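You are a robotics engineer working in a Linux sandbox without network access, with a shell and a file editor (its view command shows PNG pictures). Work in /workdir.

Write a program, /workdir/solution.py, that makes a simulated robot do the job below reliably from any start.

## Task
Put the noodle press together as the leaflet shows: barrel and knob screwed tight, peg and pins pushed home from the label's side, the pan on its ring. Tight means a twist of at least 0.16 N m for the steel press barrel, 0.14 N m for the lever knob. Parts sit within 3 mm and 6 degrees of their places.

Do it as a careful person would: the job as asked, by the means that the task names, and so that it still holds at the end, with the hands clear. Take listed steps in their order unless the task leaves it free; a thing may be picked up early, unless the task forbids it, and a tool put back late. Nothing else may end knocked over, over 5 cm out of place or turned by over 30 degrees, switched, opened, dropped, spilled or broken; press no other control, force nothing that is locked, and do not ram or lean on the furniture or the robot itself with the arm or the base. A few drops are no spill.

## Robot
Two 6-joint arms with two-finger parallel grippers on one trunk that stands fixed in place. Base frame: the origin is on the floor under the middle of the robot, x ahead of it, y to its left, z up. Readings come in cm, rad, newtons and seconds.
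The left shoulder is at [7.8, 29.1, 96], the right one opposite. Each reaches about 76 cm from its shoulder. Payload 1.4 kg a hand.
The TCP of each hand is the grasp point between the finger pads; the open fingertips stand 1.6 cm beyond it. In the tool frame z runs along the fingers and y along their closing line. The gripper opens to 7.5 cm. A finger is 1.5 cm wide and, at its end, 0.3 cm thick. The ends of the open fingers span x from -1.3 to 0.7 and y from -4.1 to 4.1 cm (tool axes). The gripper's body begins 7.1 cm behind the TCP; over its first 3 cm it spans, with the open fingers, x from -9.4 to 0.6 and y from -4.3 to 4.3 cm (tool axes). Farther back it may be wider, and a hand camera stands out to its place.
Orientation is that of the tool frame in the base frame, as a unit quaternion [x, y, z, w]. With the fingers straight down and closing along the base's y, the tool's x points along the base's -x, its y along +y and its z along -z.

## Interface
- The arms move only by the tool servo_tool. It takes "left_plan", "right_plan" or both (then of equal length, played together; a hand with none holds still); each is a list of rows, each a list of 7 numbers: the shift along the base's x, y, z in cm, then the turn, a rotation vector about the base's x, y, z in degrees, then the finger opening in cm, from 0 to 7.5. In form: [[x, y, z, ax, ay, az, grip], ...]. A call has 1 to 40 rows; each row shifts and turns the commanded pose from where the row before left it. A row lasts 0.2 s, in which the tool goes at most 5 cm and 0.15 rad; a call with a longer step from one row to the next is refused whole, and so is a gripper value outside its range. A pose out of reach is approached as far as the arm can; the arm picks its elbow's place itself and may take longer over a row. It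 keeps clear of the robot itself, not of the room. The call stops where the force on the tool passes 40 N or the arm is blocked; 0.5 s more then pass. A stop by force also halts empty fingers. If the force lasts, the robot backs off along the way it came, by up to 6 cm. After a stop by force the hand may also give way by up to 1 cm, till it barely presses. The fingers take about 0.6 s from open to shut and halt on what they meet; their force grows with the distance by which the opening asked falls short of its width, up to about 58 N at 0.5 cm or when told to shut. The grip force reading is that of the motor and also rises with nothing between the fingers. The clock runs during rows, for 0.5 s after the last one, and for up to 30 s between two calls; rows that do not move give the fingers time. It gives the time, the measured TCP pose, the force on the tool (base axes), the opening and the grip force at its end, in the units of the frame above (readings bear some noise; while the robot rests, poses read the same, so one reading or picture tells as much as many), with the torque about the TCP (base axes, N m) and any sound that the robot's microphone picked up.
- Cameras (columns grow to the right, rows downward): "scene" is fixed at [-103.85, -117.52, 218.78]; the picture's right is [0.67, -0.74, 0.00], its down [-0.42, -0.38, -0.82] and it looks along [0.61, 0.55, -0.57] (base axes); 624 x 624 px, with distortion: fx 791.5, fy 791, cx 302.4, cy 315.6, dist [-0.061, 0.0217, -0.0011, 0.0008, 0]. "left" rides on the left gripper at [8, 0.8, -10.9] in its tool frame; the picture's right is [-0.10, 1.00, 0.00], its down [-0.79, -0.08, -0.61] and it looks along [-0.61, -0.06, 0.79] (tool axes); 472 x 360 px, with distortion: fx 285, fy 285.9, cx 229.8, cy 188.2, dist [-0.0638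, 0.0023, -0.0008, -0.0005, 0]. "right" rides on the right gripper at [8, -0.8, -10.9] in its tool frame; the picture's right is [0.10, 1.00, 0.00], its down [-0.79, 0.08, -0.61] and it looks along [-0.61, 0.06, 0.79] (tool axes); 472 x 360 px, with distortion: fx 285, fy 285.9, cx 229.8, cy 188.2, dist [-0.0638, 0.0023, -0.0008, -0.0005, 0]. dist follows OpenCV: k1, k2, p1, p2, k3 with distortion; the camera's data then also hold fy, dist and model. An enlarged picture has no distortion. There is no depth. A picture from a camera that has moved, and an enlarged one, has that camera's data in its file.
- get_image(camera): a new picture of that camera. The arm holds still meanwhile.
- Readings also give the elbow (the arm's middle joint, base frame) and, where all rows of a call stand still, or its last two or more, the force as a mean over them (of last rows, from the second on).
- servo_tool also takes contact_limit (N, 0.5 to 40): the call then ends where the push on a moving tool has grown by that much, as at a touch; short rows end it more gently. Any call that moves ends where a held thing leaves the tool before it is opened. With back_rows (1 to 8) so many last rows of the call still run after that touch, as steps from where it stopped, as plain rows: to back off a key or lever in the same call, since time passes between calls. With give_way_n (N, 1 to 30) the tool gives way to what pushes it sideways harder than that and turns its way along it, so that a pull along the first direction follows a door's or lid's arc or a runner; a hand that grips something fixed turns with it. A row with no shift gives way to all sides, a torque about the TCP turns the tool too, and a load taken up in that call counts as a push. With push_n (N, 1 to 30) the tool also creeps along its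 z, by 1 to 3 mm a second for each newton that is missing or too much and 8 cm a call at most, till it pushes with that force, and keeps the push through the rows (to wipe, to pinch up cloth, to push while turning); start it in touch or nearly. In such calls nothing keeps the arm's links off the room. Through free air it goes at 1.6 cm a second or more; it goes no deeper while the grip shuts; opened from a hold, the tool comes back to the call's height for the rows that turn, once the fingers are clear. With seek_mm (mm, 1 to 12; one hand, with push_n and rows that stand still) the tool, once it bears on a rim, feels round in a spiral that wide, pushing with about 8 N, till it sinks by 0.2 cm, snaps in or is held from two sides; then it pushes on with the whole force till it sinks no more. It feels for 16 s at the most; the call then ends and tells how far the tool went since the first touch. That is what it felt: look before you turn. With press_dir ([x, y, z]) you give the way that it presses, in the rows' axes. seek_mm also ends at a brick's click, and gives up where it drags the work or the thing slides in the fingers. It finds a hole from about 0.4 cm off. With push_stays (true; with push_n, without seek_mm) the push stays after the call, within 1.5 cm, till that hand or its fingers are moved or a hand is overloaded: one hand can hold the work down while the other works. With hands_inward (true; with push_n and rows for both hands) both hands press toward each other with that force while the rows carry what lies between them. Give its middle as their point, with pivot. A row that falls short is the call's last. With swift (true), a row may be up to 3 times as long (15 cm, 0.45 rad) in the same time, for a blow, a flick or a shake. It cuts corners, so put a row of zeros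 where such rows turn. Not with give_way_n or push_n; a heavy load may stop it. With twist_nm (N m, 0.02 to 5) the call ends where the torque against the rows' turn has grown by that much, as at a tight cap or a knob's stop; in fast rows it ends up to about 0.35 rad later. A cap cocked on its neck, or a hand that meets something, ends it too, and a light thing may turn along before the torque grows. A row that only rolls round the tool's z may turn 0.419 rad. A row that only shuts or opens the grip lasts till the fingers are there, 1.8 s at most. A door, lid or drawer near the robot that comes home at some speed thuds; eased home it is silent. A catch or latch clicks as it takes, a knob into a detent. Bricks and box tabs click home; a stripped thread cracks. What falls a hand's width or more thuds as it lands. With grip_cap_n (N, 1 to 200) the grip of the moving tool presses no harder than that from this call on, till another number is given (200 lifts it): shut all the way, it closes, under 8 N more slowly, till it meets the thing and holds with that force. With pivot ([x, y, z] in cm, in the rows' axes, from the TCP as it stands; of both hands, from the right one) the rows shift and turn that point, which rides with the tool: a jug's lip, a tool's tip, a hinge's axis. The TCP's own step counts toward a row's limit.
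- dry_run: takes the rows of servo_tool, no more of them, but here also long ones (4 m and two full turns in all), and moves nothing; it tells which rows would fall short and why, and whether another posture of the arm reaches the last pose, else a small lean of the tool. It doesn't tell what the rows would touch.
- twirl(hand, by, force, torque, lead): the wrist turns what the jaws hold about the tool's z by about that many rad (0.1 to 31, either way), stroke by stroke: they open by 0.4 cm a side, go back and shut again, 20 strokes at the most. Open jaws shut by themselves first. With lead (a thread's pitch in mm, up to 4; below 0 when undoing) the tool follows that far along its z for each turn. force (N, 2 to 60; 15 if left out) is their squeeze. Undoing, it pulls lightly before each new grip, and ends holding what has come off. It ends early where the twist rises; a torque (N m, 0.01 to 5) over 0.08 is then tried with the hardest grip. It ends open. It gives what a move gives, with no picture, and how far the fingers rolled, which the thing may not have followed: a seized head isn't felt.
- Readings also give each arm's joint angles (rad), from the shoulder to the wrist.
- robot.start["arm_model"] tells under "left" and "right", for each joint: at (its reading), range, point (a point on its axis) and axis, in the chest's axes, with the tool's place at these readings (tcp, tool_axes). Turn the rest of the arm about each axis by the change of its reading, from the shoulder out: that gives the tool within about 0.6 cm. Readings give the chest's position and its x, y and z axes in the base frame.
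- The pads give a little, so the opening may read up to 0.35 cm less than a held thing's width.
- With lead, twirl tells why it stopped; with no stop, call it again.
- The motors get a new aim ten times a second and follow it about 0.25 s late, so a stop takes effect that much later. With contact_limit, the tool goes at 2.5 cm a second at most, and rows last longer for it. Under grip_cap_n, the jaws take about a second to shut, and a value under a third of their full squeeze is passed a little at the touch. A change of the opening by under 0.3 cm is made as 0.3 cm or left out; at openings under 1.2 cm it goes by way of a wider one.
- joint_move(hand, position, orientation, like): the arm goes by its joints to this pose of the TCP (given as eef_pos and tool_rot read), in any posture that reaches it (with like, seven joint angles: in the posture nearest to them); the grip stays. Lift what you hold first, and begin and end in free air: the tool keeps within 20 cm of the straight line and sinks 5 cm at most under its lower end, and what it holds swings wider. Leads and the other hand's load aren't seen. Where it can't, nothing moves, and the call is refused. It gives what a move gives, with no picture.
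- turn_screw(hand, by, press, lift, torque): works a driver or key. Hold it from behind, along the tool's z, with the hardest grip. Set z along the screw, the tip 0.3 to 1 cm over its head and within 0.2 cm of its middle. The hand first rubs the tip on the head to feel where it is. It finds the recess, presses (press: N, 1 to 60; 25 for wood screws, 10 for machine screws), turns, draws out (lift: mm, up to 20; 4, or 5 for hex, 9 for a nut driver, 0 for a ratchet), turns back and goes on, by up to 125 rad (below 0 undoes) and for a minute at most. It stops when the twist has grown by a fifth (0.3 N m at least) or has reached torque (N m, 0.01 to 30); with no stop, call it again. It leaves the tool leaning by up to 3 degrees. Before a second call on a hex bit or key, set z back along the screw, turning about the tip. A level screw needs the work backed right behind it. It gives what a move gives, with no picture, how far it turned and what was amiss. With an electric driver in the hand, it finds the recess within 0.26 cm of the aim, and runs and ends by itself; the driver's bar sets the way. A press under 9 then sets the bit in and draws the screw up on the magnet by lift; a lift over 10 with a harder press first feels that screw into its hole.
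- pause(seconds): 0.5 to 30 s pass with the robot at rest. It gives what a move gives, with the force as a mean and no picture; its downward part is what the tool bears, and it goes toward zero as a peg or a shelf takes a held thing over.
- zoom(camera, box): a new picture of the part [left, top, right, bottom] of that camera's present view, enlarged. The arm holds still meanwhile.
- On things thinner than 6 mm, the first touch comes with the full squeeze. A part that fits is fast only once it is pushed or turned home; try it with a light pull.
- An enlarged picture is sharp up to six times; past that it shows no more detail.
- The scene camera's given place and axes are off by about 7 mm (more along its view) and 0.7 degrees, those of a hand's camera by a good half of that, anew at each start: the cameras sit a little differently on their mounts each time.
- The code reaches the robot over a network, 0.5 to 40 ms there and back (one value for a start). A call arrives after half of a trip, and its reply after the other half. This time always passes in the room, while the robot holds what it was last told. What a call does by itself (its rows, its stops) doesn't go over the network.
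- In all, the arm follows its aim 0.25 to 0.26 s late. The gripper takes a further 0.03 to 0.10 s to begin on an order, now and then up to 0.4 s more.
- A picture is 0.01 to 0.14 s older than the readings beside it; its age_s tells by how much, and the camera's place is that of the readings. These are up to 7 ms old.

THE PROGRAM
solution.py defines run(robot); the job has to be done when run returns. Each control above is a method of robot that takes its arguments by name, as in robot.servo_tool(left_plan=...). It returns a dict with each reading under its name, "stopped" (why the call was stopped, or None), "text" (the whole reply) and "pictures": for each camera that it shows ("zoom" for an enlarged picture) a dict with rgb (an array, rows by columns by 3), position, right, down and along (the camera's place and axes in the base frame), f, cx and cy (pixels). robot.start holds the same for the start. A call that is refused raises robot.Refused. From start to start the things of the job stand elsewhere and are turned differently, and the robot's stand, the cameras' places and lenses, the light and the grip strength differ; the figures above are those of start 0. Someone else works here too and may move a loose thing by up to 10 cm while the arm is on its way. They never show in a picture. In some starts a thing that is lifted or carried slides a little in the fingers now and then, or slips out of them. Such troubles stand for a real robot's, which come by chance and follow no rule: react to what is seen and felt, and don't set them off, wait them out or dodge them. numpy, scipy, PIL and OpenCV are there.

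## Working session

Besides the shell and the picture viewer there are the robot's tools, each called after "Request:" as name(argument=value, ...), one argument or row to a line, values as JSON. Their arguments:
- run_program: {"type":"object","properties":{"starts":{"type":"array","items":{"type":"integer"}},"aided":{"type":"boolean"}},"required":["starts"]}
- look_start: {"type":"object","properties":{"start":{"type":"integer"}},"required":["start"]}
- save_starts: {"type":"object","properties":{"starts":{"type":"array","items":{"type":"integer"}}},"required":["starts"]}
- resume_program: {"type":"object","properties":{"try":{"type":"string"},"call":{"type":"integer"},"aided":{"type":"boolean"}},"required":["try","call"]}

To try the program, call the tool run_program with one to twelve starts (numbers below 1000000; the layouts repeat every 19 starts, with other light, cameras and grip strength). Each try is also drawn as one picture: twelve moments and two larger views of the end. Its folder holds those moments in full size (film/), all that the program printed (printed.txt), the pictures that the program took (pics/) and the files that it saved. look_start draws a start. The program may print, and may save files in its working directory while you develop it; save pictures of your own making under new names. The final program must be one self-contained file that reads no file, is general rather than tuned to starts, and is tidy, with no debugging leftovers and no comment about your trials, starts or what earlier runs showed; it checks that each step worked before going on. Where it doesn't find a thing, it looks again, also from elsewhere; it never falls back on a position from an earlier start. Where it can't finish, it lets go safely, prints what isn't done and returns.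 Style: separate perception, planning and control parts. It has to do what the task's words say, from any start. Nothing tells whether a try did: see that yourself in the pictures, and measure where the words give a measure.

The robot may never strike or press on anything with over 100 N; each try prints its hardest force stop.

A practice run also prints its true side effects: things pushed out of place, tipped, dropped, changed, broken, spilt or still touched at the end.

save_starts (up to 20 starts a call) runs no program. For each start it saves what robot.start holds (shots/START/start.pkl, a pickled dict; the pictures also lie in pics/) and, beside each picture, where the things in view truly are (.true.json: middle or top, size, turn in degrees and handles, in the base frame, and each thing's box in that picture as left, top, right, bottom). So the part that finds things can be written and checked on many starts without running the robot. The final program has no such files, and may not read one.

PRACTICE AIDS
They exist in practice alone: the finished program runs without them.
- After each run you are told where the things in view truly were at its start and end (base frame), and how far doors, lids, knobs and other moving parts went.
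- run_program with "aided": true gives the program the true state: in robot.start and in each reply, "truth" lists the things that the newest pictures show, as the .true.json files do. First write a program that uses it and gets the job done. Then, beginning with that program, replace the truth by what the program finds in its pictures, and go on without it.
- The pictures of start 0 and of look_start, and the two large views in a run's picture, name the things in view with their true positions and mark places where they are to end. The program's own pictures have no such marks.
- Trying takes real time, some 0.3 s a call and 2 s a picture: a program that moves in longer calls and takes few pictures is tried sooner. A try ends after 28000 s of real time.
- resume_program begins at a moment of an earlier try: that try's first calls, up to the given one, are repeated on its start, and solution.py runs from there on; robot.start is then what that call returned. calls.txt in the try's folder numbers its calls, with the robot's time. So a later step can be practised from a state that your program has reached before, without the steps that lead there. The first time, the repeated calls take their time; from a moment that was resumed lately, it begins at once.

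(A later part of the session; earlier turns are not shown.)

```bash
cd /workdir && cat src/e_plan.py
```

```text
# ======================================================================================
# Planning 1: clearance and paths
# ======================================================================================

TRUNK = (Shape().box(-13, 13, -41, 41, 86, 96, edges=False).box(-8, 6, -6, 6, 60, 150, edges=False)
         .box(-9, 12, -13, 13, 142, 162, edges=False))
FINE, FREE = 0.1, 2.0
ROOM = 0.07


class Stuck(Exception):
    """A step that did not work out."""


class Space:
    """The clearance of one arm, and of what it carries, from everything else."""

    def __init__(self, arm, solids, other, width, load=None):
        self.hand, self.offsets, self.other = arm.hand, arm.calibration.offsets.value, other
        self.solids = [(shape, inv(pose), apply(pose, shape.middle), pad) for shape, pose, pad in solids]
        self.riding = hand_balls(width)
        self.riding[-len(HAND_BALLS):, 3] += 0.4
        self.outer = len(self.riding) - 2
        if load is not None:
            self.riding = np.vstack([self.riding, np.c_[load, np.zeros(len(load))]])

    def joints(self, tools):
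        return inverse(self.hand, tools)

    def room(self, q):
        return joint_room(q - self.offsets)

    def gaps(self, q, bench=True):
        """The least gap for each set of joint angles; gaps over 4 cm count as 4."""
        flat = np.reshape(q, (-1, 6))
        gaps = [self._gaps(flat[i:i + 400], bench) for i in range(0, len(flat), 400)]
        return np.concatenate(gaps + [np.zeros(0)]).reshape(np.shape(q)[:-1])

    def _gaps(self, q, bench):
        centres, radii = arm_balls(self.hand, q, self.riding)
        riders = len(self.riding)
        own = norm(centres[:, self.outer:riders, None] - centres[:, None, riders + 3:]) - radii[riders + 3:]
        least = np.minimum((own - radii[self.outer:riders, None]).min((1, 2)) + 1.0, 4.0)
        centres, radii = centres[:, :-2], radii[:-2] + 0.8 * (np.arange(len(radii) - 2) >= riders)
        gaps = centres[..., 2] - radii - BENCH if bench else np.full(centres.shape[:2], 4.0)
        squares = (centres ** 2).sum(-1)
        for shape, back, middle, pad in self.solids:
            near = squares - 2 * centres @ middle + middle @ middle < (shape.radius + radii + pad + 4) ** 2
            if near.any():
                found = shape.distance(apply(back, centres[near])) - radii[np.nonzero(near)[1]] - pad
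                gaps[near] = np.minimum(gaps[near], found)
        if self.other is not None:
            balls, sizes = self.other
            apart = np.sqrt(np.maximum(squares[..., None] - 2 * centres @ balls.T + (balls ** 2).sum(1), 0))
            gaps = np.minimum(gaps, (apart - sizes).min(-1) - radii - 0.6)
        return np.minimum(gaps.min(1), least)


def straight(a, b, step=0.035):
    return np.linspace(a, b, 2 + int(np.abs(b - a).max() / step))


def find_path(space, start, goal, margin=FREE, tries=500):
    """Corner points of a free path in joint space: two trees grow till they meet."""
    ends = np.array([start, goal])
    end_gaps, end_room = space.gaps(ends) - 0.15, np.minimum(space.room(ends), 0.03) - 1e-6

    def free_part(a, b):
        q = straight(a, b)
        away = np.abs(q[:, None] - ends).max(-1)
        need = np.minimum((end_gaps + 7 * np.maximum(away - 0.04, 0)).min(1), margin)
        bad = (space.gaps(q) < need) | (space.room(q) < end_room.min())
        return q[:bad.argmax()] if bad.any() else q

    def is_free(a, b):
        return len(free_part(a, b)) == len(straight(a, b))

    if not end_gaps[1] > 0:
        raise Stuck("no room for the %s arm" % space.hand)
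    if is_free(start, goal):
        return [start, goal]
    random = np.random.default_rng(1)
    trees = [[[start]], [[goal]]]
    for i in range(tries):
        target = ends[i % 2] + random.uniform(-0.2, 0.7) * (ends[1 - i % 2] - ends[i % 2])
        target = target + (0, -0.2, -0.1, 0.1, 0, 0) + random.normal(size=6) * (0.15 + 0.1 * (i // 2 % 7))
        target = np.clip(target, JOINT_LOW + 0.15, JOINT_HIGH - 0.15)
        for tree in trees[::1 - 2 * (i % 2)]:
            branch = min(tree, key=lambda b: norm(b[-1] - target))
            part = free_part(branch[-1], target)
            if len(part) < 3:
                break
            target = part[-1]
            tree.append(branch + [target])
        if norm(trees[0][-1][-1] - trees[1][-1][-1]) < 1e-9:
            path = trees[0][-1] + trees[1][-1][-2::-1]
            for _ in range(2):
                dense = [start] + [q for a, b in zip(path, path[1:]) for q in np.linspace(a, b, 4)[1:]]
                path, at = [start], 0
                while at < len(dense) - 1:
                    at = next((k for k in range(len(dense) - 1, at + 1, -1) if is_free(dense[at], dense[k])), at + 1)
                    path.append(dense[at])
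            return path
    raise Stuck("no free path for the %s arm" % space.hand)


def moved(tools, vectors):
    """Poses shifted in the base frame."""
    tools = tools.copy()
    tools[..., :3, 3] += vectors
    return tools


def backed(tools, distance):
    return moved(tools, -distance * tools[..., :3, 2])


def way_costs(space, ways, bench=True):
    """Costs of ways (n x k tool poses); infinite where one is out of reach or not clear."""
    q = space.joints(ways)
    room = space.room(q).min(1)
    good = (room > ROOM) & (np.abs(np.diff(np.nan_to_num(q), axis=1)).max((1, 2), initial=0) < 0.9)
    costs = np.full(len(ways), np.inf)
    gaps = space.gaps(q[good], False).min(1, initial=4.0)
    if bench:
        lowest = (hand_balls(2.0)[:, :3] @ ways[good][..., 2, :3, None])[..., 0] - hand_balls(2.0)[:, 3]
        sides = np.abs(ways[good][..., 2, 1:2]) * (space.riding[0, 1] - hand_balls(2.0)[0, 1])
        gaps[((lowest - sides).min(2) + ways[good][..., 2, 3]).min(1, initial=np.inf) < BENCH + FINE] = 0
    costs[good] = np.where(gaps > FINE, 0.5 / (np.maximum(gaps, 0) + 0.4) + 0.15 / np.minimum(room[good], 0.4), np.inf)
    return costs


# ======================================================================================
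# Planning 2: grasps, and the ways of the parts into the press (in the stand's frame)
# ======================================================================================

def around(count):
    return [np.array([np.cos(a), np.sin(a), 0.0]) for a in np.arange(count) * np.pi / count]


def rim_holds():
    return [(5.05 * side * u + 3.2 * Z, u, 0.3, 9.0, 3.0) for u in around(6) for side in (1, -1)]


# Holds: the point between the pads, the closing line, the width there, how far the fingers
# may reach below that point, and a cost.
HOLDS = {
    "stand": [((-9.5, 0, 17.0), Y, 1.8, 9.0, 0.0), ((-9.72, 0, 16.6), X, 3.55, 9.0, 0.3)],
    "die": [((0, 0, z), u, 4.8, dip, cost) for u in around(6)[1::2] for z, dip, cost in ((1.4, 0.4, 0.5), (0.9, 0.6, 0.0))],
    "barrel": [((0, 0, 3.5), u, 4.58, 9.0, 0.0) for u in around(12)],
    "plunger": [((0, 0, 9.0), Y, 3.5, 9.0, 0.0)] + [((0, 0, z), u, 3.5, 9.0, 0.5) for u in around(8) for z in (4.0, 6.0)],
    "upright": [((0, 0, 16.0), Y, 1.6, 0.9, 0.3), ((0, 0, 14.0), Y, 1.6, 9.0, 0.0), ((0, 0, 10.0), Y, 1.6, 9.0, 0.2),
                ((0, 0, 13.6), X, 4.0, 9.0, 0.3), ((0, 0, 10.0), X, 4.0, 9.0, 0.5)],
    "lever": [((x, 0, 1.4), Y, 1.8, 1.0, cost) for x, cost in ((-1.2, 0.0), (-3.3, 0.2), (-5.0, 0.7), (4.0, 1.0))],
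    "head": [((0, 0, 1.0), X, 4.2, 0.7, 0.0)] + [((0, y, 1.0), X, 4.2, 0.7, 0.6) for y in (-2.0, 2.0)],
    "knob": [((0, 0, 2.4), u, 3.2, 9.0, 0.0) for u in around(12)],
    "pan": [((0, y, 3.3), X, 1.4, 1.0, cost) for y, cost in ((-7.0, 0.0), (-8.5, 0.3), (-10.0, 0.8))] + rim_holds(),
    "pin": [((0, -1.0, 0), X, 1.6, 0.55, 0.0)],
    "peg": [((0, -0.9, 0), X, 1.6, 0.55, 0.0)],
}


class Grasps:
    """All grasps of a kind of part: tool poses in its frame, widths, openings and costs."""

    def __init__(self, kind, down=-Z, step=10):
        found = []
        for (point, closing, width, dip, cost), tilt, side in itertools.product(
                HOLDS[kind], np.arange(-180, 180, step) * DEG, (1, -1)):
            z = turn(closing, tilt)[:3, :3] @ -Z
            axes = np.array([np.cross(side * closing, z), side * closing, z]).T
            low = down @ axes
            if low[2] > -0.1 and abs(low[1]) < 0.2:
                middle, corner = np.array([0, 0, 0.4]), np.array([0.8 * np.clip(3 * low[0], -1, 1), 0, 1.6])
                excess = 0.8 * abs(low[0]) + 1.2 * low[2] - dip
                contact = middle + (corner - middle) * max(excess, 0) / max((corner - middle) @ low, 0.1)
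                found.append((frame(axes, point - axes @ contact), width, cost + 0.5 * (1 - low[2])))
        poses, widths, costs = (np.array(a) for a in zip(*found))
        clear = np.ones(len(poses), bool)
        for width in set(widths):
            balls = hand_balls(width)[-len(HAND_BALLS) if width < 1 else 0:]
            for back in (0, 1.5, 3):
                centres = balls[:, :3] - back * Z
                centres = centres @ np.swapaxes(poses[:, :3, :3], 1, 2) + poses[:, None, :3, 3]
                clear &= (widths != width) | ((SHAPES[kind].distance(centres) - balls[:, 3]).min(1) > -0.2)
        self.poses, self.widths, self.costs = poses[clear], widths[clear], costs[clear]


def opening(width):
    return min(width + 2.2, 7.5)


def turns(axis, count):
    return np.array([turn(axis, 2 * np.pi * i / count) for i in range(count)])


SYMMETRY = {"die": turns(Z, 6), "barrel": turns(Z, 24), "knob": turns(Z, 24), "plunger": turns(Z, 2),
            "upright": turns(Z, 2), "head": turns(Z, 2), "pin": turns(Y, 12), "peg": turns(Y, 12),
            "lever": turns(Z, 1), "pan": turns(Z, 1)}


class Step:
    """A part's way into the press: it waits at the first pose and ends at the last."""

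    def __init__(self, name, kind, seat, entry, guides=()):
        self.name, self.kind, self.guides = name, kind, guides
        self.seat = shift(*seat)
        self.entry = np.array(entry, float)
        self.inward = -self.entry / norm(self.entry)
        self.way = np.array([moved(self.seat, share * self.entry - extra * self.inward)
                             for share, extra in ((1, 2.2), (1, 0), (0.5, 0), (0, 0))])

    def liking(self, grasps, widths):
        """Extra costs of grasps for this step."""
        if self.kind in ("barrel", "knob"):
            return np.where(grasps[:, 2, 2] < -0.999, 0.0, np.inf)
        return np.where(widths < 1, np.inf, 0.0)


STEPS = [
    Step("die", "die", (4, 0, 10.6), (0, 0, 0.8)),
    Step("barrel", "barrel", (4, 0, 12.9), (0, 0, 0.2), ["die"]),
    Step("plunger", "plunger", (4, 0, 10.9), (0, 0, 6.4), ["barrel"]),
    Step("first upright", "upright", (-9.5, 1.8, 8.4), (0, 0, 3.0)),
    Step("second upright", "upright", (-9.5, -1.8, 8.4), (0, 0, 3.0)),
    Step("peg", "peg", (-9.5, -4.0, 9.9), (0, -8.55, 0)),
    Step("lever", "lever", (3.25, 0, 18.4), (0, 0, 7.0), ["first upright", "second upright", "plunger"]),
    Step("pivot pin", "pin", (-9.5, -2.6, 19.7), (0, -5.6, 0), ["second upright"]),
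    Step("fork pin", "pin", (4.0, -1.75, 19.7), (0, -5.6, 0), ["plunger"]),
    Step("head block", "head", (-9.5, 0, 23.4), (0, 0, 2.0), ["first upright", "second upright"]),
    Step("knob", "knob", (15.7, 0, 20.8), (0, 0, 0.2), ["lever"]),
    Step("pan", "pan", (4, 0, 1.4), (0, -11.0, 0)),
]


# ======================================================================================
# Planning 3: views, transfers and the moving of the stand
# ======================================================================================

WORK_POSE = np.array([42.0, 24.0, -160 * DEG])
PARKED = np.array([-0.95, 0.0, 1.65, 1.3, 1.57, 0.0])
TIP = {"pin": (0, 5.6, 0), "peg": (0, 8.55, 0), "lever": (-12.75, 0, 0)}


def bench_ways(tools):
    """Tool poses of a pick from the bench: waiting, nearing, gripping, lifted."""
    return np.stack([backed(tools, 5.5), backed(tools, 2.5), tools, moved(tools, 3.5 * Z)], -3)


def lying_pose(kind):
    """How a part lies when it is put on the bench, with the bench's top at z = 0."""
    if kind in ("pin", "peg"):
        return shift(0, 0, 0.8) @ turn(X, -np.arctan(0.4 / (TIP[kind][1] - 0.55)))
    return np.eye(4)


def basis(first, hint):
    first = first / norm(first)[:, None]
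    second = np.cross(first, hint)
    second /= norm(second)[:, None]
    return np.stack([first, second, np.cross(first, second)], -1)


def footprint_gaps(places, points):
    """Distances from points to the stand's base for rows of (x, y, yaw)."""
    d = points[None, :, :2] - places[:, None, :2]
    c, s = np.cos(places[:, 2:]), np.sin(places[:, 2:])
    local = np.stack([d[..., 0] * c + d[..., 1] * s, d[..., 1] * c - d[..., 0] * s], -1)
    return norm(np.maximum(np.abs(local) - (15, 7.5), 0))


def place_of(pose):
    return np.r_[pose[:2, 3], yaw_of(pose)]


def bench_poses(places):
    poses = np.tile(np.eye(4), (len(places), 1, 1))
    c, s = np.cos(places[:, 2]), np.sin(places[:, 2])
    poses[:, 0, 0], poses[:, 0, 1], poses[:, 1, 0], poses[:, 1, 1] = c, -s, s, c
    poses[:, :2, 3], poses[:, 2, 3] = places[:, :2], BENCH
    return poses


class Transfer:
    """Which arm takes a part and how; spot is set where it only goes to another place on the bench."""

    def __init__(self, body, arm, grasp, width, cost, spot=None):
        self.body, self.arm, self.grasp, self.width, self.cost, self.spot = body, arm, grasp, width, cost, spot


class Planner:
    def __init__(self, room, arms):
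        self.room, self.arms = room, arms
        self.random = np.random.default_rng(0)
        self.known_grasps = {}

    def space(self, arm, width, but=(), other=None, load=False):
        """The other arm is taken to be at the given joint angles; if there are none, parked."""
        partner = self.arms[HANDS[1 - HANDS.index(arm.hand)]]
        riding = hand_balls(partner.width)
        if partner.held:
            skin = apply(partner.held.local(), partner.held.shape.skin)
            riding = np.vstack([riding, np.c_[skin, np.full(len(skin), 0.5)]])
        centres, radii = arm_balls(partner.hand, np.reshape(PARKED if other is None else other, (-1, 6)), riding)
        balls = centres.reshape(-1, 3), np.tile(radii, len(centres))
        carried = apply(arm.held.local(), arm.held.shape.skin) if load and arm.held else None
        return Space(arm, self.room.solids(but) + [(TRUNK, np.eye(4), 0.0)], balls, width, carried)

    def path(self, arm, goal, other):
        space = self.space(arm, max(arm.width, arm.grip), other=other, load=True)
        try:
            return find_path(space, arm.joints(), goal, tries=120)
        except Stuck:
            return find_path(space, arm.joints(), goal, margin=1.2)

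    def view(self, arm, points, distances=(15, 30), shun=(), but=(), other=None, lowest=12, roam=False):
        """Joint angles from which the arm's camera sees the points, across the shunned directions."""
        n, target = 8000, points.mean(0)
        rise, side = self.random.uniform(lowest, 80, n) * DEG, self.random.uniform(0, 2 * np.pi, n)
        out = np.c_[np.cos(rise) * np.cos(side), np.cos(rise) * np.sin(side), np.sin(rise)]
        distance = self.random.uniform(*distances, n)
        bearing = self.random.uniform((-0.25, -0.36, 1), (0.25, -0.2, 1), (n, 3))
        cameras = np.tile(np.eye(4), (n, 1, 1))
        cameras[:, :3, :3] = basis(-out, self.random.normal(size=(n, 3))) @ np.swapaxes(basis(bearing, X), 1, 2)
        cameras[:, :3, 3] = target + distance[:, None] * out
        space = self.space(arm, arm.width, other=other)
        q = space.joints(cameras @ inv(arm.camera))
        costs = distance / 30 + 0.25 * np.abs(q - arm.joints()).max(1) + sum(1.5 * (out @ u) ** 2 for u in shun)
        if roam:
            costs -= 0.6 * np.minimum(np.abs(q - arm.joints())[:, 3:], 1.3).sum(1)
        order = np.flatnonzero(space.room(q) > 0.1)
        order = order[np.argsort(costs[order])][:500]
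        order = order[space.gaps(q[order]) > FREE + 0.4][:40]
        solids = [(b.shape, b.pose()) for b in self.room.bodies if b not in but and not isinstance(b.carrier, Arm)]
        for i in order:
            costs[i] += 3 * hidden_from(cameras[i, :3, 3], points, solids, [space.other]).mean()
        if not len(order):
            raise Stuck("no view for the %s camera" % arm.hand)
        return q[order[costs[order].argmin()]]

    def grasps(self, kind, pose):
        down = np.round(-pose[2, :3] * 4) / 4
        key = (kind, *down)
        if key not in self.known_grasps:
            self.known_grasps[key] = Grasps(kind, -Z if down[2] < -0.9 else -pose[2, :3])
        return self.known_grasps[key]

    def costs(self, arm, ways, widths, but=(), snug=False):
        """Costs of ways for open fingers; snug fingers are open by just enough to let go."""
        costs = np.full(len(ways), np.inf)
        for width in set(widths):
            space = self.space(arm, width + 0.7 if snug else opening(width), but)
            costs[widths == width] = way_costs(space, ways[widths == width])
        return costs

    def pick_costs(self, arm, body, pose, grasps):
        return grasps.costs + self.costs(arm, bench_ways(pose @ grasps.poses), grasps.widths, [body])

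    def seat_costs(self, arm, step, body, poses, widths, stand):
        """Costs of taking a part into the press, for each grasp and each of the part's like turns."""
        held = (SYMMETRY[step.kind][None] @ poses[:, None]).reshape(-1, 4, 4)
        ways = (stand @ step.way)[None] @ held[:, None]
        ways = np.concatenate([ways, backed(ways[:, -1:], 3.5)], 1)
        costs = self.costs(arm, ways, np.repeat(widths, len(SYMMETRY[step.kind])), [body], snug=True)
        return costs.reshape(len(poses), -1)

    def direct(self, body, step):
        """The best way to take a part from where it lies straight into the press, or None."""
        best, grasps = None, self.grasps(body.kind, body.pose())
        for arm in self.arms.values():
            costs = self.pick_costs(arm, body, body.pose(), grasps) + step.liking(grasps.poses, grasps.widths)
            few = np.argsort(costs)[:min(np.isfinite(costs).sum(), 1200 // len(SYMMETRY[step.kind]))]
            if len(few):
                costs = costs[few] + self.seat_costs(arm, step, body, grasps.poses[few], grasps.widths[few],
                                                     self.room.stand.pose()).min(1)
                i = few[costs.argmin()]
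                if costs.min() < (best.cost if best else np.inf):
                    best = Transfer(body, arm, grasps.poses[i], grasps.widths[i], costs.min())
        return best

    def spots(self, body, keep_out):
        """Free poses for a part on the bench, and a cost for each."""
        count = {"barrel": 1, "knob": 1, "die": 2, "pan": 16, "lever": 16, "pin": 16, "peg": 16}.get(body.kind, 8)
        period = {"die": np.pi / 3, "plunger": np.pi, "upright": np.pi, "head": np.pi}.get(body.kind, 2 * np.pi)
        grid = self.room.bench[self.random.permutation(len(self.room.bench))[:3000 // max(count, 4)]]
        places = np.array([(*xy, k * period / count) for xy in grid for k in range(count)])
        poses = bench_poses(places) @ lying_pose(body.kind) @ shift(*-body.shape.middle[:2], 0)
        skin = body.shape.skin[np.unique(np.round(body.shape.skin[:, :2] / 1.5), axis=0, return_index=True)[1]]
        points = skin @ np.swapaxes(poses[:, :3, :3], 1, 2) + poses[:, None, :3, 3]
        taken = [apply(pose, shape.skin)[:, :2] for shape, pose, _ in self.room.solids([body])]
        gaps = cKDTree(np.vstack(taken + [self.room.off_bench])).query(points[..., :2], distance_upper_bound=8)[0].min(1)
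        good = np.flatnonzero(gaps > 2.8)
        room = footprint_gaps(keep_out, points[good].reshape(-1, 3)).min(0).reshape(len(good), -1).min(1, initial=9)
        good, room = good[room > 3.0], room[room > 3.0]
        return poses[good], 3 / np.minimum(gaps[good], 8) + 3 / room

    def relay(self, body, step, keep_out):
        """The best way to put a part down elsewhere, so that it can go into the press from there."""
        spots, spot_costs = self.spots(body, keep_out)

        def prospects(arm, grasps, costs):
            few = np.argsort(costs)[:min(np.isfinite(costs).sum(), 40)]
            space = self.space(arm, 0)
            room = space.room(space.joints(bench_ways(spots[:, None] @ grasps.poses[few])[..., (0, 2, 3), :, :])).min(-1)
            return few, costs[few], np.where(room > ROOM, costs[few] + 0.15 / np.clip(room, ROOM, 0.4), np.inf)

        def checked(arms, grasps, spot):
            options = []
            for arm, (few, costs, rough) in arms.items():
                top = np.argsort(rough[spot])[:min(np.isfinite(rough[spot]).sum(), 8)]
                ways = bench_ways(spots[spot] @ grasps.poses[few[top]])
                found = costs[top] + self.costs(arm, ways, grasps.widths[few[top]], [body])
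                options += [(cost, arm, i) for cost, i in zip(found, few[top])]
            return min(options, key=lambda o: o[0], default=(np.inf, None, None))

        now, later = self.grasps(body.kind, body.pose()), self.grasps(body.kind, np.eye(4))
        puts = {arm: prospects(arm, now, self.pick_costs(arm, body, body.pose(), now)) for arm in self.arms.values()}
        takes = {arm: prospects(arm, later, self.work_costs(arm, step)) for arm in self.arms.values()}
        put, take = (np.min([p[2].min(1, initial=np.inf) for p in side.values()], 0) for side in (puts, takes))
        idle = 30 + norm(spots[:, :2, 3] - (38, 10)) / 4
        rough, best = spot_costs + put + np.minimum(take, idle), None
        for spot in np.argsort(rough)[:min(np.isfinite(rough).sum(), 60)]:
            if best and best.cost < rough[spot] + 0.4:
                break
            cost, arm, i = checked(puts, now, spot)
            cost += spot_costs[spot] + min(checked(takes, later, spot)[0], idle[spot])
            if cost < (best.cost if best else np.inf):
                best = Transfer(body, arm, now.poses[i], now.widths[i], cost, spots[spot])
        if best is None:
            raise Stuck("no way to take the " + body.kind)
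        return best

    def work_costs(self, arm, step):
        """What each grasp costs at the press, as that will stand when the step's turn comes."""
        stand = self.room.stand.pose()
        if norm(place_of(stand)[:2] - WORK_POSE[:2]) > 4 or abs(wrap(yaw_of(stand) - WORK_POSE[2])) > 0.2:
            stand = on_bench(*WORK_POSE)
        press = Room()
        earlier = [(s.kind, stand @ s.seat) for s in STEPS[:STEPS.index(step)]]
        press.obstacles = [(SHAPES[kind], pose, 0.0) for kind, pose in [("stand", stand)] + earlier]
        grasps = self.grasps(step.kind, np.eye(4))
        costs = grasps.costs + step.liking(grasps.poses, grasps.widths)
        few = np.flatnonzero(np.isfinite(costs))
        costs[few] += Planner(press, self.arms).seat_costs(arm, step, None, grasps.poses[few], grasps.widths[few],
                                                           stand).min(1)
        return costs

    def strokes(self, places, first_only=False):
        """Split a route of the stand into stretches, each within reach of one grasp."""
        grasps = self.grasps("stand", np.eye(4))
        usable = np.flatnonzero(grasps.poses[:, 2, 2] < -0.6)
        tools = bench_poses(places)[:, None] @ grasps.poses[usable]
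        options = []
        for arm in self.arms.values():
            space = self.space(arm, 0)
            q = space.joints(tools)
            fits = space.room(q) > 0.13
            ends = fits & (space.room(space.joints(backed(tools, 5.5))) > ROOM)
            options += [(arm, i, fits[:, k], ends[:, k]) for k, i in enumerate(usable) if ends[:, k].any()]
        strokes, at = [], 0
        while at < len(places) - 1:
            reach = []
            for arm, i, fits, ends in options:
                run = np.flatnonzero(np.cumprod(fits[at:]) * ends[at:] * ends[at])
                if len(run) and run[-1] > 0:
                    reach.append((run[-1] - 6 * grasps.costs[i], at + run[-1], arm, i))
            for _, end, arm, i in sorted(reach, key=lambda r: -r[0]):
                way = bench_poses(places[at:end + 1]) @ grasps.poses[i]
                way = np.concatenate([backed(way[:1], 5.5), way, backed(way[-1:], 5.5)])
                space = self.space(arm, opening(grasps.widths[i]), [self.room.stand] + self.room.loose() * (not first_only))
                if space.gaps(space.joints(way)).min() > 0.8:
                    strokes.append((Transfer(self.room.stand, arm, grasps.poses[i], grasps.widths[i], 0), places[at:end + 1]))
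                    break
            else:
                return None
            at = len(places) if first_only else end
        return strokes

    def stand_route(self):
        """The cheapest route of the stand to its working pose, and the parts that lie in its way."""
        start = place_of(self.room.stand.pose())
        fixed = np.vstack([apply(pose, shape.skin)[:, :2] for shape, pose, _ in self.room.obstacles]
                          + [apply(b.pose(), b.shape.skin)[:, :2] for b in self.room.bodies if b.kind in FIXTURES]
                          + [self.room.off_bench])
        fixed = fixed[norm(fixed - (46, 22)) < 38]
        fixed = fixed[np.unique(np.round(fixed / 1.5), axis=0, return_index=True)[1]]
        parts = {b: apply(b.pose(), b.shape.skin[::3]) for b in self.room.loose()}
        berth = min(2.0, footprint_gaps(start[None], fixed).min(initial=9) - 0.3)
        swing = wrap(WORK_POSE[2] - start[2])
        routes = []
        for _ in range(400):
            end = np.r_[WORK_POSE[:2], start[2] + (swing if self.random.random() < 0.8 else swing - np.sign(swing) * 2 * np.pi)]
            shares = np.sort(self.random.uniform(-0.3, 1.3, (2, 3)).clip(0, 1), 0)
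            aside = np.r_[self.random.normal(size=2) * self.random.uniform(0, 7), 0]
            corners = np.vstack([start, start + shares * (end - start) + aside, end])
            lengths = norm(np.diff(corners, axis=0) * (1, 1, 15))
            places = np.vstack([start] + [np.linspace(a, b, 2 + int(n / 1.5))[1:]
                                          for a, b, n in zip(corners, corners[1:], lengths)])
            if footprint_gaps(places, fixed).min(initial=9) > berth:
                gaps = {b: footprint_gaps(places, points).min(1) for b, points in parts.items()}
                blocking = [b for b, g in gaps.items() if g.min() < min(2.5 + (b.kind == "upright"), g[0] - 0.2)]
                routes.append((len(blocking) + lengths.sum() / 25, places, blocking))
        best = None
        for cost, places, blocking in sorted(routes, key=lambda r: r[0])[:40]:
            if best is None or cost + 0.7 < best[0]:
                strokes = self.strokes(places)
                if strokes and (best is None or cost + 0.7 * len(strokes) < best[0]):
                    best = cost + 0.7 * len(strokes), places, blocking
        if best is None:
            raise Stuck("no route for the stand")
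        return best[1:]
```

```bash
cd /workdir && cat src/f_control.py src/g_job.py
```

```text
# ======================================================================================
# Control
# ======================================================================================

STIFFNESS = np.array([80.0, 80.0, 80.0, 10.0, 10.0, 10.0])
DEAD_BAND = np.array([0.006, 0.020, 0.014, 0.016, 0.016, 0.011])
JOINT_SETS = np.array(list(itertools.product((0.0, 1.0), repeat=6)))[1:]


class Arm:
    """One arm's state. Each joint trails its aim by a bias and, either way, by its friction."""

    def __init__(self, hand, reply):
        self.hand, self.calibration = hand, Calibration(hand)
        self.bias, self.friction, self.heading = np.zeros(6), DEAD_BAND.copy(), np.zeros(6)
        self.grip, self.held, self.weight, self.aim = 7.5, None, 0.0, None
        self.tool_read = self.read = self.width = self.stance = None
        self.note(reply)
        self.camera = inv(forward(hand, self.read)) @ camera_pose(reply["pictures"][hand])

    def note(self, reply):
        hand = self.hand
        tool = frame(Rotation.from_quat(reply[hand + "_tool_rot"]).as_matrix(), reply[hand + "_eef_pos"])
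        self.width, self.torque = reply[hand + "_grip_width"], np.array(reply[hand + "_torque"])
        self.force = np.array(reply.get(hand + "_mean force", reply[hand + "_contact_force"]))
        read, trust = np.delete(reply[hand + "_joint angles"], 2), np.repeat([0.07, 1.0], 3)
        slopes = jacobian(hand, read) * trust[:, None]
        miss = pose_error(forward(hand, read), tool) * trust
        self.read, self.tool_read = read + np.linalg.solve(slopes.T @ slopes + 0.7 * np.eye(6), slopes.T @ miss), tool
        if self.aim is None:
            self.aim = self.read.copy()
        self.stance = Stance(self.calibration, self.read, self.strain(), self.width)

    def strain(self):
        return np.clip(2 * (self.aim - self.read - self.bias) / self.friction, -1, 1)

    def joints(self):
        return self.stance.joints()

    def tool(self):
        return forward(self.hand, self.joints())

    def yield_to(self, q, force, torque=np.zeros(3), point=np.zeros(3)):
        """How far the aims have to lead for the tool to exert a force (N) and torque (N m)."""
        return jacobian(self.hand, q, point).T @ np.r_[np.asarray(force) / 100, torque] / STIFFNESS

    def lead(self, q):
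        """What the aims need beyond friction to keep the arm at q with its load."""
        if self.held is None:
            return self.bias
        middle = apply(self.held.local(), self.held.shape.middle)
        return self.bias + self.yield_to(q, self.weight * Z, point=middle)

    def aims_along(self, path):
        """Aims for a row of true joint angles; a joint that need not move keeps its aim."""
        aims, aim, reached = [], self.aim, self.joints()
        self.heading = np.zeros(6)
        for i, q in enumerate(path):
            ahead = path[min(i + 2, len(path) - 1)] - reached
            moves = (np.abs(ahead) > 0.0012) | (self.heading * (q - reached) > 0)
            self.heading = np.where(moves, np.sign(np.where(np.abs(q - reached) > 0.002, q - reached, ahead)), self.heading)
            wanted = self.calibration.read_joints(q, self.heading) + self.lead(q) + self.friction * self.heading
            aim, reached = np.where(moves, wanted, aim), np.where(moves, q, reached)
            aims.append(aim)
        return np.array(aims)

    def learn(self, before):
        """After a move through free air, correct bias and friction by how far the joints trail."""
        trail = self.aim - self.read - self.lead(self.joints()) - self.friction * self.heading
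        stuck = np.abs(self.read - before) < 0.0015
        trail = np.clip(trail + 0.002 * stuck * self.heading, -0.02, 0.02) * np.abs(self.heading)
        self.bias = np.clip(self.bias + 0.45 * trail, -3 * DEAD_BAND, 3 * DEAD_BAND)
        self.friction = np.clip(self.friction + 0.15 * trail * self.heading, 0.4 * DEAD_BAND, 2 * DEAD_BAND)

    def rest_aim(self):
        return self.read + self.lead(self.joints())


def rows_between(a, b, grip):
    step = pose_error(a, b)
    count = int(max(norm(step[:3]) / 4.8, norm(step[3:]) / 0.145)) + 1
    return [[*map(float, step[:3] / count), *map(float, step[3:] / count / DEG), float(grip)]] * count


def paced(hand, corners, speed):
    """Joint angles for each row along a path that slows down at its corners."""
    path = []
    for a, b in zip(corners, corners[1:]):
        tools = forward(hand, np.linspace(a, b, 9))
        steps = np.array([pose_error(s, t) for s, t in zip(tools, tools[1:])])
        rows = max(8 * norm(steps[:, :3]).max() / 4.0, 8 * norm(steps[:, 3:]).max() / 0.125, np.abs(b - a).max() / 0.12)
        count = int(rows / speed + 2.5)
        pace = np.minimum(np.minimum(np.arange(count), np.arange(count)[::-1]) + 1, 3)
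        path += list(a + np.outer(np.cumsum(pace) / pace.sum(), b - a))


class Rig:
    """The robot: both arms and the cameras."""

    def __init__(self, robot):
        self.robot = robot
        self.arms = {hand: Arm(hand, robot.start) for hand in HANDS}
        self.scene_mount = Unknown(spread6((0.8, 0.8, 1.5), 0.8))

    def other(self, arm):
        return self.arms[HANDS[1 - HANDS.index(arm.hand)]]

    def note(self, reply):
        for arm in self.arms.values():
            arm.note(reply)

    def as_picture(self, data, camera):
        stances = {hand: arm.stance for hand, arm in self.arms.items()}
        if camera == "scene":
            return Picture(data, camera, stances, self.scene_mount)
        arm = self.arms[camera]
        return Picture(data, camera, stances, arm.calibration.mount, forward(camera, arm.read))

    def picture(self, camera, box=None):
        if box is None:
            reply, name = self.robot.get_image(camera=camera), camera
        else:
            reply, name = self.robot.zoom(camera=camera, box=[int(v) for v in box]), "zoom"
        return self.as_picture(reply["pictures"][name], camera)

    def play(self, aims, rest=0):
        """Send rows of joint aims to one arm or both. A stop raises Stuck."""
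        plans = {}
        for arm, joints in aims.items():
            joints = np.clip(np.vstack([arm.aim, joints]), JOINT_LOW + 0.005, JOINT_HIGH - 0.005)
            tools, arm.aim = forward(arm.hand, joints), joints[-1]
            plans[arm] = [row for a, b in zip(tools, tools[1:]) for row in rows_between(a, b, arm.grip)]
        length = max(len(rows) for rows in plans.values()) + rest
        for arm, rows in plans.items():
            rows += [[0.0] * 6 + [float(arm.grip)]] * (length - len(rows))
        for i in range(0, length, 40):
            reply = self.robot.servo_tool(**{arm.hand + "_plan": rows[i:i + 40] for arm, rows in plans.items()})
            self.note(reply)
            if reply["stopped"]:
                for arm in plans:
                    arm.aim = arm.read.copy()
                raise Stuck(str(reply["stopped"]))

    def follow(self, paths, free=True):
        """Move along rows of true joint angles; free says that nothing is being touched."""
        before = {arm: arm.read for arm in paths}
        self.play({arm: arm.aims_along(path) for arm, path in paths.items()}, rest=int(free))
        for arm in paths if free else ():
            arm.learn(before[arm])

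    def travel(self, arm, corners):
        self.follow({arm: paced(arm.hand, corners, 0.75 if arm.held else 1.0)})

    def line(self, arm, targets, pace=1.2):
        """True joint angles along straight lines of the tool, at most pace cm a row."""
        tools = [arm.tool()]
        for target in targets:
            step = pose_error(tools[-1], target)
            count = int(max(norm(step[:3]), 15 * norm(step[3:])) / pace + 1.5)
            t = np.arange(1, count + 1) / count
            tools += [blend(tools[-1], target, share) for share in 0.6 * t + 0.2 * (1 - np.cos(np.pi * t))]
        path = inverse(arm.hand, np.array(tools[1:]))
        if np.isnan(path).any():
            raise Stuck("out of the %s arm's reach" % arm.hand)
        return path

    def glide(self, arm, *targets, pace=1.2, free=True):
        self.follow({arm: self.line(arm, targets, pace)}, free)

    def settle(self, arm, target, point=np.zeros(3), within=0.1, angle=1.0, axis=Z, along=0.15, tries=8):
        """Bring a point on the tool to its target by nudging the joints that help most."""
        scale = np.eye(6) / np.repeat([within, angle * DEG], 3)
        scale[:3, :3] += np.outer(axis, axis) * (1 / along - 1 / within)
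        for attempt in range(tries + 1):
            miss = scale @ pose_error(arm.tool(), target, point)
            if norm(miss) < 1 + 0.07 * attempt or attempt == tries:
                return norm(miss)
            slopes = scale @ jacobian(arm.hand, arm.joints(), point) * JOINT_SETS[:, None]
            steps = np.linalg.pinv(slopes) @ miss
            jerks = (0.0025 + 0.0015 * (steps * arm.strain() <= 0)) * JOINT_SETS
            expected = norm(miss - (slopes @ steps[..., None])[..., 0]) ** 2 + ((slopes * jerks[:, None]) ** 2).sum((1, 2))
            expected += 3 * (np.abs(steps) < 0.0015).sum(1, where=JOINT_SETS > 0)
            goal = arm.joints() + steps[expected.argmin()]
            self.follow({arm: np.linspace(arm.joints(), goal, 2 + int(np.abs(steps[expected.argmin()]).max() / 0.03))[1:]})

    def set_grip(self, arm, width):
        arm.grip = width
        self.play({arm: [arm.aim]})
        if width > 0 and abs(arm.width - width) > 0.4:
            self.play({arm: [arm.aim]}, rest=2)

    def relax(self, *arms):
        """Take the aims back to where the arms are, so that they press on nothing."""
        self.play({arm: np.linspace(arm.aim, arm.rest_aim(), 3 + int(np.abs(arm.aim - arm.read).max() / 0.05))[1:]
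                   for arm in arms})


# ======================================================================================
# The job
# ======================================================================================

WEIGHTS = {"die": 2.2, "barrel": 2.2, "pan": 1.5, "upright": 0.6, "lever": 0.6, "plunger": 0.5}
HELD_SPREAD = spread6((0.3, 0.06, 0.35), (0.8, 3.5, 0.8))


def say(*words):
    print(*words)


class Job:
    def __init__(self, robot):
        self.rig, self.room = Rig(robot), Room()
        self.arms = self.rig.arms
        self.planner = Planner(self.room, self.arms)

    # ---- moving about

    def go(self, arm, q):
        other = self.rig.other(arm)
        try:
            corners = self.planner.path(arm, q, other.joints())
        except Stuck:
            if np.abs(other.joints() - PARKED).max() < 0.1:
                raise
            self.park(other)
            corners = self.planner.path(arm, q, other.joints())
        self.rig.travel(arm, corners)

    def park(self, arm):
        if np.abs(arm.joints() - PARKED).max() > 0.1:
            self.rig.travel(arm, self.planner.path(arm, PARKED, self.rig.other(arm).joints()))

    def begin_way(self, arm, way):
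        """Go to the first pose of a way, with the other arm clear of all of it."""
        other, q = self.rig.other(arm), inverse(arm.hand, way)
        if np.isnan(q).any():
            raise Stuck("out of the %s arm's reach" % arm.hand)
        space = self.planner.space(arm, 7.5, self.room.bodies, other.joints(), load=True)
        if space.gaps(q, bench=False).min() < 2.0:
            self.park(other)
        self.go(arm, q[0])

    # ---- looking

    def calibrate(self):
        stand, random = self.room.stand, np.random.default_rng(0)
        lid = (Shape().box(0, 90, -70, 90, 60, 95.5, edges=False), np.eye(4), 0.0)
        self.room.obstacles.append(lid)
        pictures = []
        for arm in self.arms.values():
            self.park(self.rig.other(arm))
            arm.grip = 0.0
            shun = []
            for i in range(8):
                points = apply(stand.pose(), np.array([[0, 0, 10.0]]) + random.normal(size=3) * (4, 0, 0))
                self.go(arm, self.planner.view(arm, points, (22, 45), shun[-2:], self.room.bodies, lowest=25, roam=True))
                pictures.append(self.rig.picture(arm.hand))
                shun.append(pictures[-1].pose()[:3, 2])
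        self.room.obstacles.remove(lid)
        self.adjust(pictures)

    def adjust(self, pictures):
        stand, bodies = self.room.stand, self.room.bodies
        adjustment = Adjustment([b.error for b in bodies] + [u for p in pictures for u in p.unknowns])
        matches = []
        for picture in pictures:
            match = adjustment.match(picture, stand, bodies, 1.5)
            say("cal", round(match.quality, 2))
            if match.quality > 0.45:
                matches.append(match)
                adjustment.solve(matches, rounds=1)
        for _ in range(2):
            matches = [adjustment.match(p, b, bodies, 2.0) for p in pictures for b in bodies]
            adjustment.solve([m for m in matches if m.quality > 0.4])

    def refind(self, body, pictures, spread=0.6, angle=4.0):
        """Fit a thing on the bench anew; tells how far it was off, in cm."""
        before = body.pose()
        for widen in (1, 3):
            stand_on_bench(body, before, on_top(spread * widen, angle * widen))
            quality, count = fit(pictures, [body], self.room.bodies)[body]
            say("refind", body.kind, round(quality, 2), count, body.error.value[[0, 1, 5]])
            if quality > 0.4 and count > 25:
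                return norm(apply(body.pose(), body.shape.skin) - apply(before, body.shape.skin)).max()
        stand_on_bench(body, before, on_top(spread, angle))
        raise Stuck("the %s is not where it was" % body.kind)

    def look_at(self, arm, body, spread=0.6, angle=4.0):
        points = apply(body.pose(), body.shape.middle + 0.7 * (body.shape.skin[::5] - body.shape.middle))
        near = 13 + body.shape.radius
        self.go(arm, self.planner.view(arm, points, (near, near + 15), but=[body], other=self.rig.other(arm).joints()))
        return self.refind(body, [self.rig.picture(arm.hand)], spread, angle)

    # ---- taking and putting down

    def grip(self, transfer):
        arm, body = transfer.arm, transfer.body
        arm.grip = opening(transfer.width)
        self.begin_way(arm, bench_ways(body.pose() @ transfer.grasp)[:3])
        if self.refind(body, [self.rig.picture(arm.hand)]) > 1.5:
            raise Stuck("the %s has moved" % body.kind)
        way = bench_ways(body.pose() @ transfer.grasp)
        self.rig.glide(arm, way[1])
        self.rig.glide(arm, way[2], pace=0.8)
        self.rig.settle(arm, way[2], within=0.16, angle=2.0, along=0.13, tries=3)
        self.rig.set_grip(arm, 0.0)
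        say("grip", body.kind, arm.hand, arm.width, pose_error(arm.tool(), way[2]))
        if not transfer.width - 0.55 < arm.width < transfer.width + 0.3:
            self.rig.set_grip(arm, opening(transfer.width))
            self.rig.glide(arm, way[0])
            raise Stuck("missed the " + body.kind)

    def pick(self, transfer):
        arm, body = transfer.arm, transfer.body
        self.grip(transfer)
        off = untwist(inv(arm.tool()) @ body.pose() @ transfer.grasp) * (1, 0, 1, 0, 1, 0)
        body.put(twist(off), HELD_SPREAD, inv(transfer.grasp), arm)
        arm.held, arm.weight, arm.held_width = body, WEIGHTS.get(body.kind, 0.2), transfer.width
        self.rig.glide(arm, moved(arm.tool(), 3.5 * Z), pace=0.9)

    def let_go(self, arm, room=2.2, back=5.5):
        self.rig.relax(arm)
        arm.held = None
        self.rig.set_grip(arm, min(arm.width + room, 7.5))
        self.rig.glide(arm, backed(arm.tool(), back))

    def put_down(self, arm, spot):
        body = arm.held
        self.begin_way(arm, bench_ways(spot @ inv(body.local()))[::-1])
        body.loosen(HELD_SPREAD)
        say("in hand", fit([self.rig.picture(arm.hand)], [body], self.room.bodies)[body], body.error.value)
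        tool, foot = spot @ inv(body.local()), apply(body.local(), np.zeros(3))
        self.rig.glide(arm, moved(tool, 0.6 * Z))
        self.rig.settle(arm, moved(tool, 0.6 * Z), foot, within=0.4, angle=0.8, along=0.2, tries=3)
        self.rig.glide(arm, moved(arm.tool(), (tool[2, 3] - arm.tool()[2, 3] - 0.25) * Z), pace=0.3, free=False)
        stand_on_bench(body, moved(spot, np.r_[(arm.tool() - tool)[:2, 3], 0]), on_top(0.3, 3))
        self.let_go(arm)
        self.refind(body, [self.rig.picture(arm.hand)])

    def relay(self, body, step, keep_out):
        transfer = self.planner.relay(body, step, keep_out)
        say("relay", body.kind, transfer.arm.hand, place_of(transfer.spot), transfer.cost)
        self.pick(transfer)
        self.put_down(transfer.arm, transfer.spot)

    # ---- moving the stand

    def drag(self, transfer, places):
        arm, stand = transfer.arm, self.room.stand
        self.grip(transfer)
        grasp = inv(stand.pose()) @ arm.tool()
        tools = bench_poses(places) @ grasp
        path = self.rig.line(arm, tools[1:], pace=2.0)
        self.rig.follow({arm: path}, free=False)
        say("drag lag", pose_error(arm.tool(), tools[-1]))
        self.rig.relax(arm)
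        say("relaxed", pose_error(arm.tool(), tools[-1]))
        stand_on_bench(stand, on_bench(*place_of(arm.tool() @ inv(grasp))), on_top(1, 4))
        self.let_go(arm)
        self.look_at(arm, stand, 1.0, 4.0)

    def place_stand(self):
        for _ in range(8):
            off = place_of(self.room.stand.pose()) - WORK_POSE
            if norm(off[:2]) < 1.5 and abs(wrap(off[2])) < 4 * DEG:
                return
            places, blocking = self.planner.stand_route()
            say("route", places[0], len(places), [b.kind for b in blocking])
            for body in blocking:
                self.relay(body, [s for s in STEPS if s.kind == body.kind][-1], places)
            self.drag(*self.planner.strokes(places, first_only=True)[0])

    # ---- putting a part into the press

    def fetch(self, step):
        for _ in range(3):
            bodies = [b for b in self.room.loose() if b.kind == step.kind]
            transfers = [t for t in (self.planner.direct(b, step) for b in bodies) if t]
            if transfers:
                transfer = min(transfers, key=lambda t: t.cost)
                say("fetch", step.name, transfer.arm.hand, transfer.cost, transfer.grasp[:3, 2])
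                self.pick(transfer)
                return transfer.arm
            self.relay(bodies[0], step, place_of(self.room.stand.pose())[None])
        raise Stuck("no grasp of the %s reaches the press" % step.kind)

    def watch(self, arm, step, way):
        """Bring the other hand's camera to where it sees the part meet the press."""
        other, stand, body = self.rig.other(arm), self.room.stand, arm.held
        tip = apply(stand.pose() @ step.way[1], TIP.get(step.kind, np.zeros(3)))
        points = tip - np.outer([0.3, 1.0, 2.0], stand.pose()[:3, :3] @ step.inward)
        own = tip - (way[1] @ arm.camera)[:3, 3]
        other.grip = 0.0
        shun = [own / norm(own), 0.6 * stand.pose()[:3, :3] @ step.inward]
        self.go(other, self.planner.view(other, points, (16, 40), shun, other=inverse(arm.hand, way)))

    def measure(self, arm, step):
        """Fit the press and the held part, in the holding arm's own frame."""
        other, stand, body = self.rig.other(arm), self.room.stand, arm.held
        pictures = [self.rig.picture(arm.hand), self.rig.picture(other.hand)]
        other.stance.slack.spread = spread6(0.2, 0.4)
        stand_on_bench(stand, on_bench(*place_of(stand.pose())), spread6((0.4, 0.4, 0.12), (0.3, 0.3, 1.5)))
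        body.loosen(HELD_SPREAD)
        found = fit(pictures, [stand, body], self.room.bodies, [other.stance.slack])
        say("measure", [(round(q, 2), n) for q, n in found.values()], "stand", stand.error.value, "part", body.error.value,
            "slack", other.stance.slack.value)

    def line_up(self, arm, step):
        stand, body = self.room.stand, arm.held
        costs = self.planner.seat_costs(arm, step, body, inv(body.local())[None], np.array([arm.held_width]), stand.pose())[0]
        like = SYMMETRY[step.kind][costs.argmin()]
        say("line up", step.name, costs.min())

        def way():
            return stand.pose() @ step.way @ like @ inv(body.local())

        self.begin_way(arm, way())
        self.watch(arm, step, way())
        self.measure(arm, step)
        for _ in range(3):
            inward = stand.pose()[:3, :3] @ step.inward
            tip = apply(body.local(), TIP.get(step.kind, np.zeros(3)))
            target = moved(way()[1], -0.4 * inward)
            if norm(pose_error(arm.tool(), target)[:3]) > 0.5:
                self.rig.glide(arm, target, pace=0.6)
            self.rig.settle(arm, target, tip, within=0.07, angle=0.8, axis=inward, along=0.2)
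            self.measure(arm, step)
            miss = pose_error(arm.tool(), way()[1], tip)
            say("miss", miss)
            if norm(np.cross(miss[:3], inward)) < 0.12 and norm(miss[3:]) < 1.5 * DEG:
                break
        return way()[-1], inward, like

    def seat(self, arm, step, like):
        body = arm.held
        body.put(step.seat, spread6(0.1, 1.0), like, self.room.stand)
        self.room.seated[step.name] = body

    def insert(self, arm, step):
        goal, inward, like = self.line_up(arm, step)
        self.rig.glide(arm, moved(goal, 0.4 * inward), pace=0.4, free=False)
        say("inserted", step.name, "short by", pose_error(arm.tool(), goal), arm.force)
        self.seat(arm, step, like)
        self.let_go(arm, 0.9, 4.0)
```

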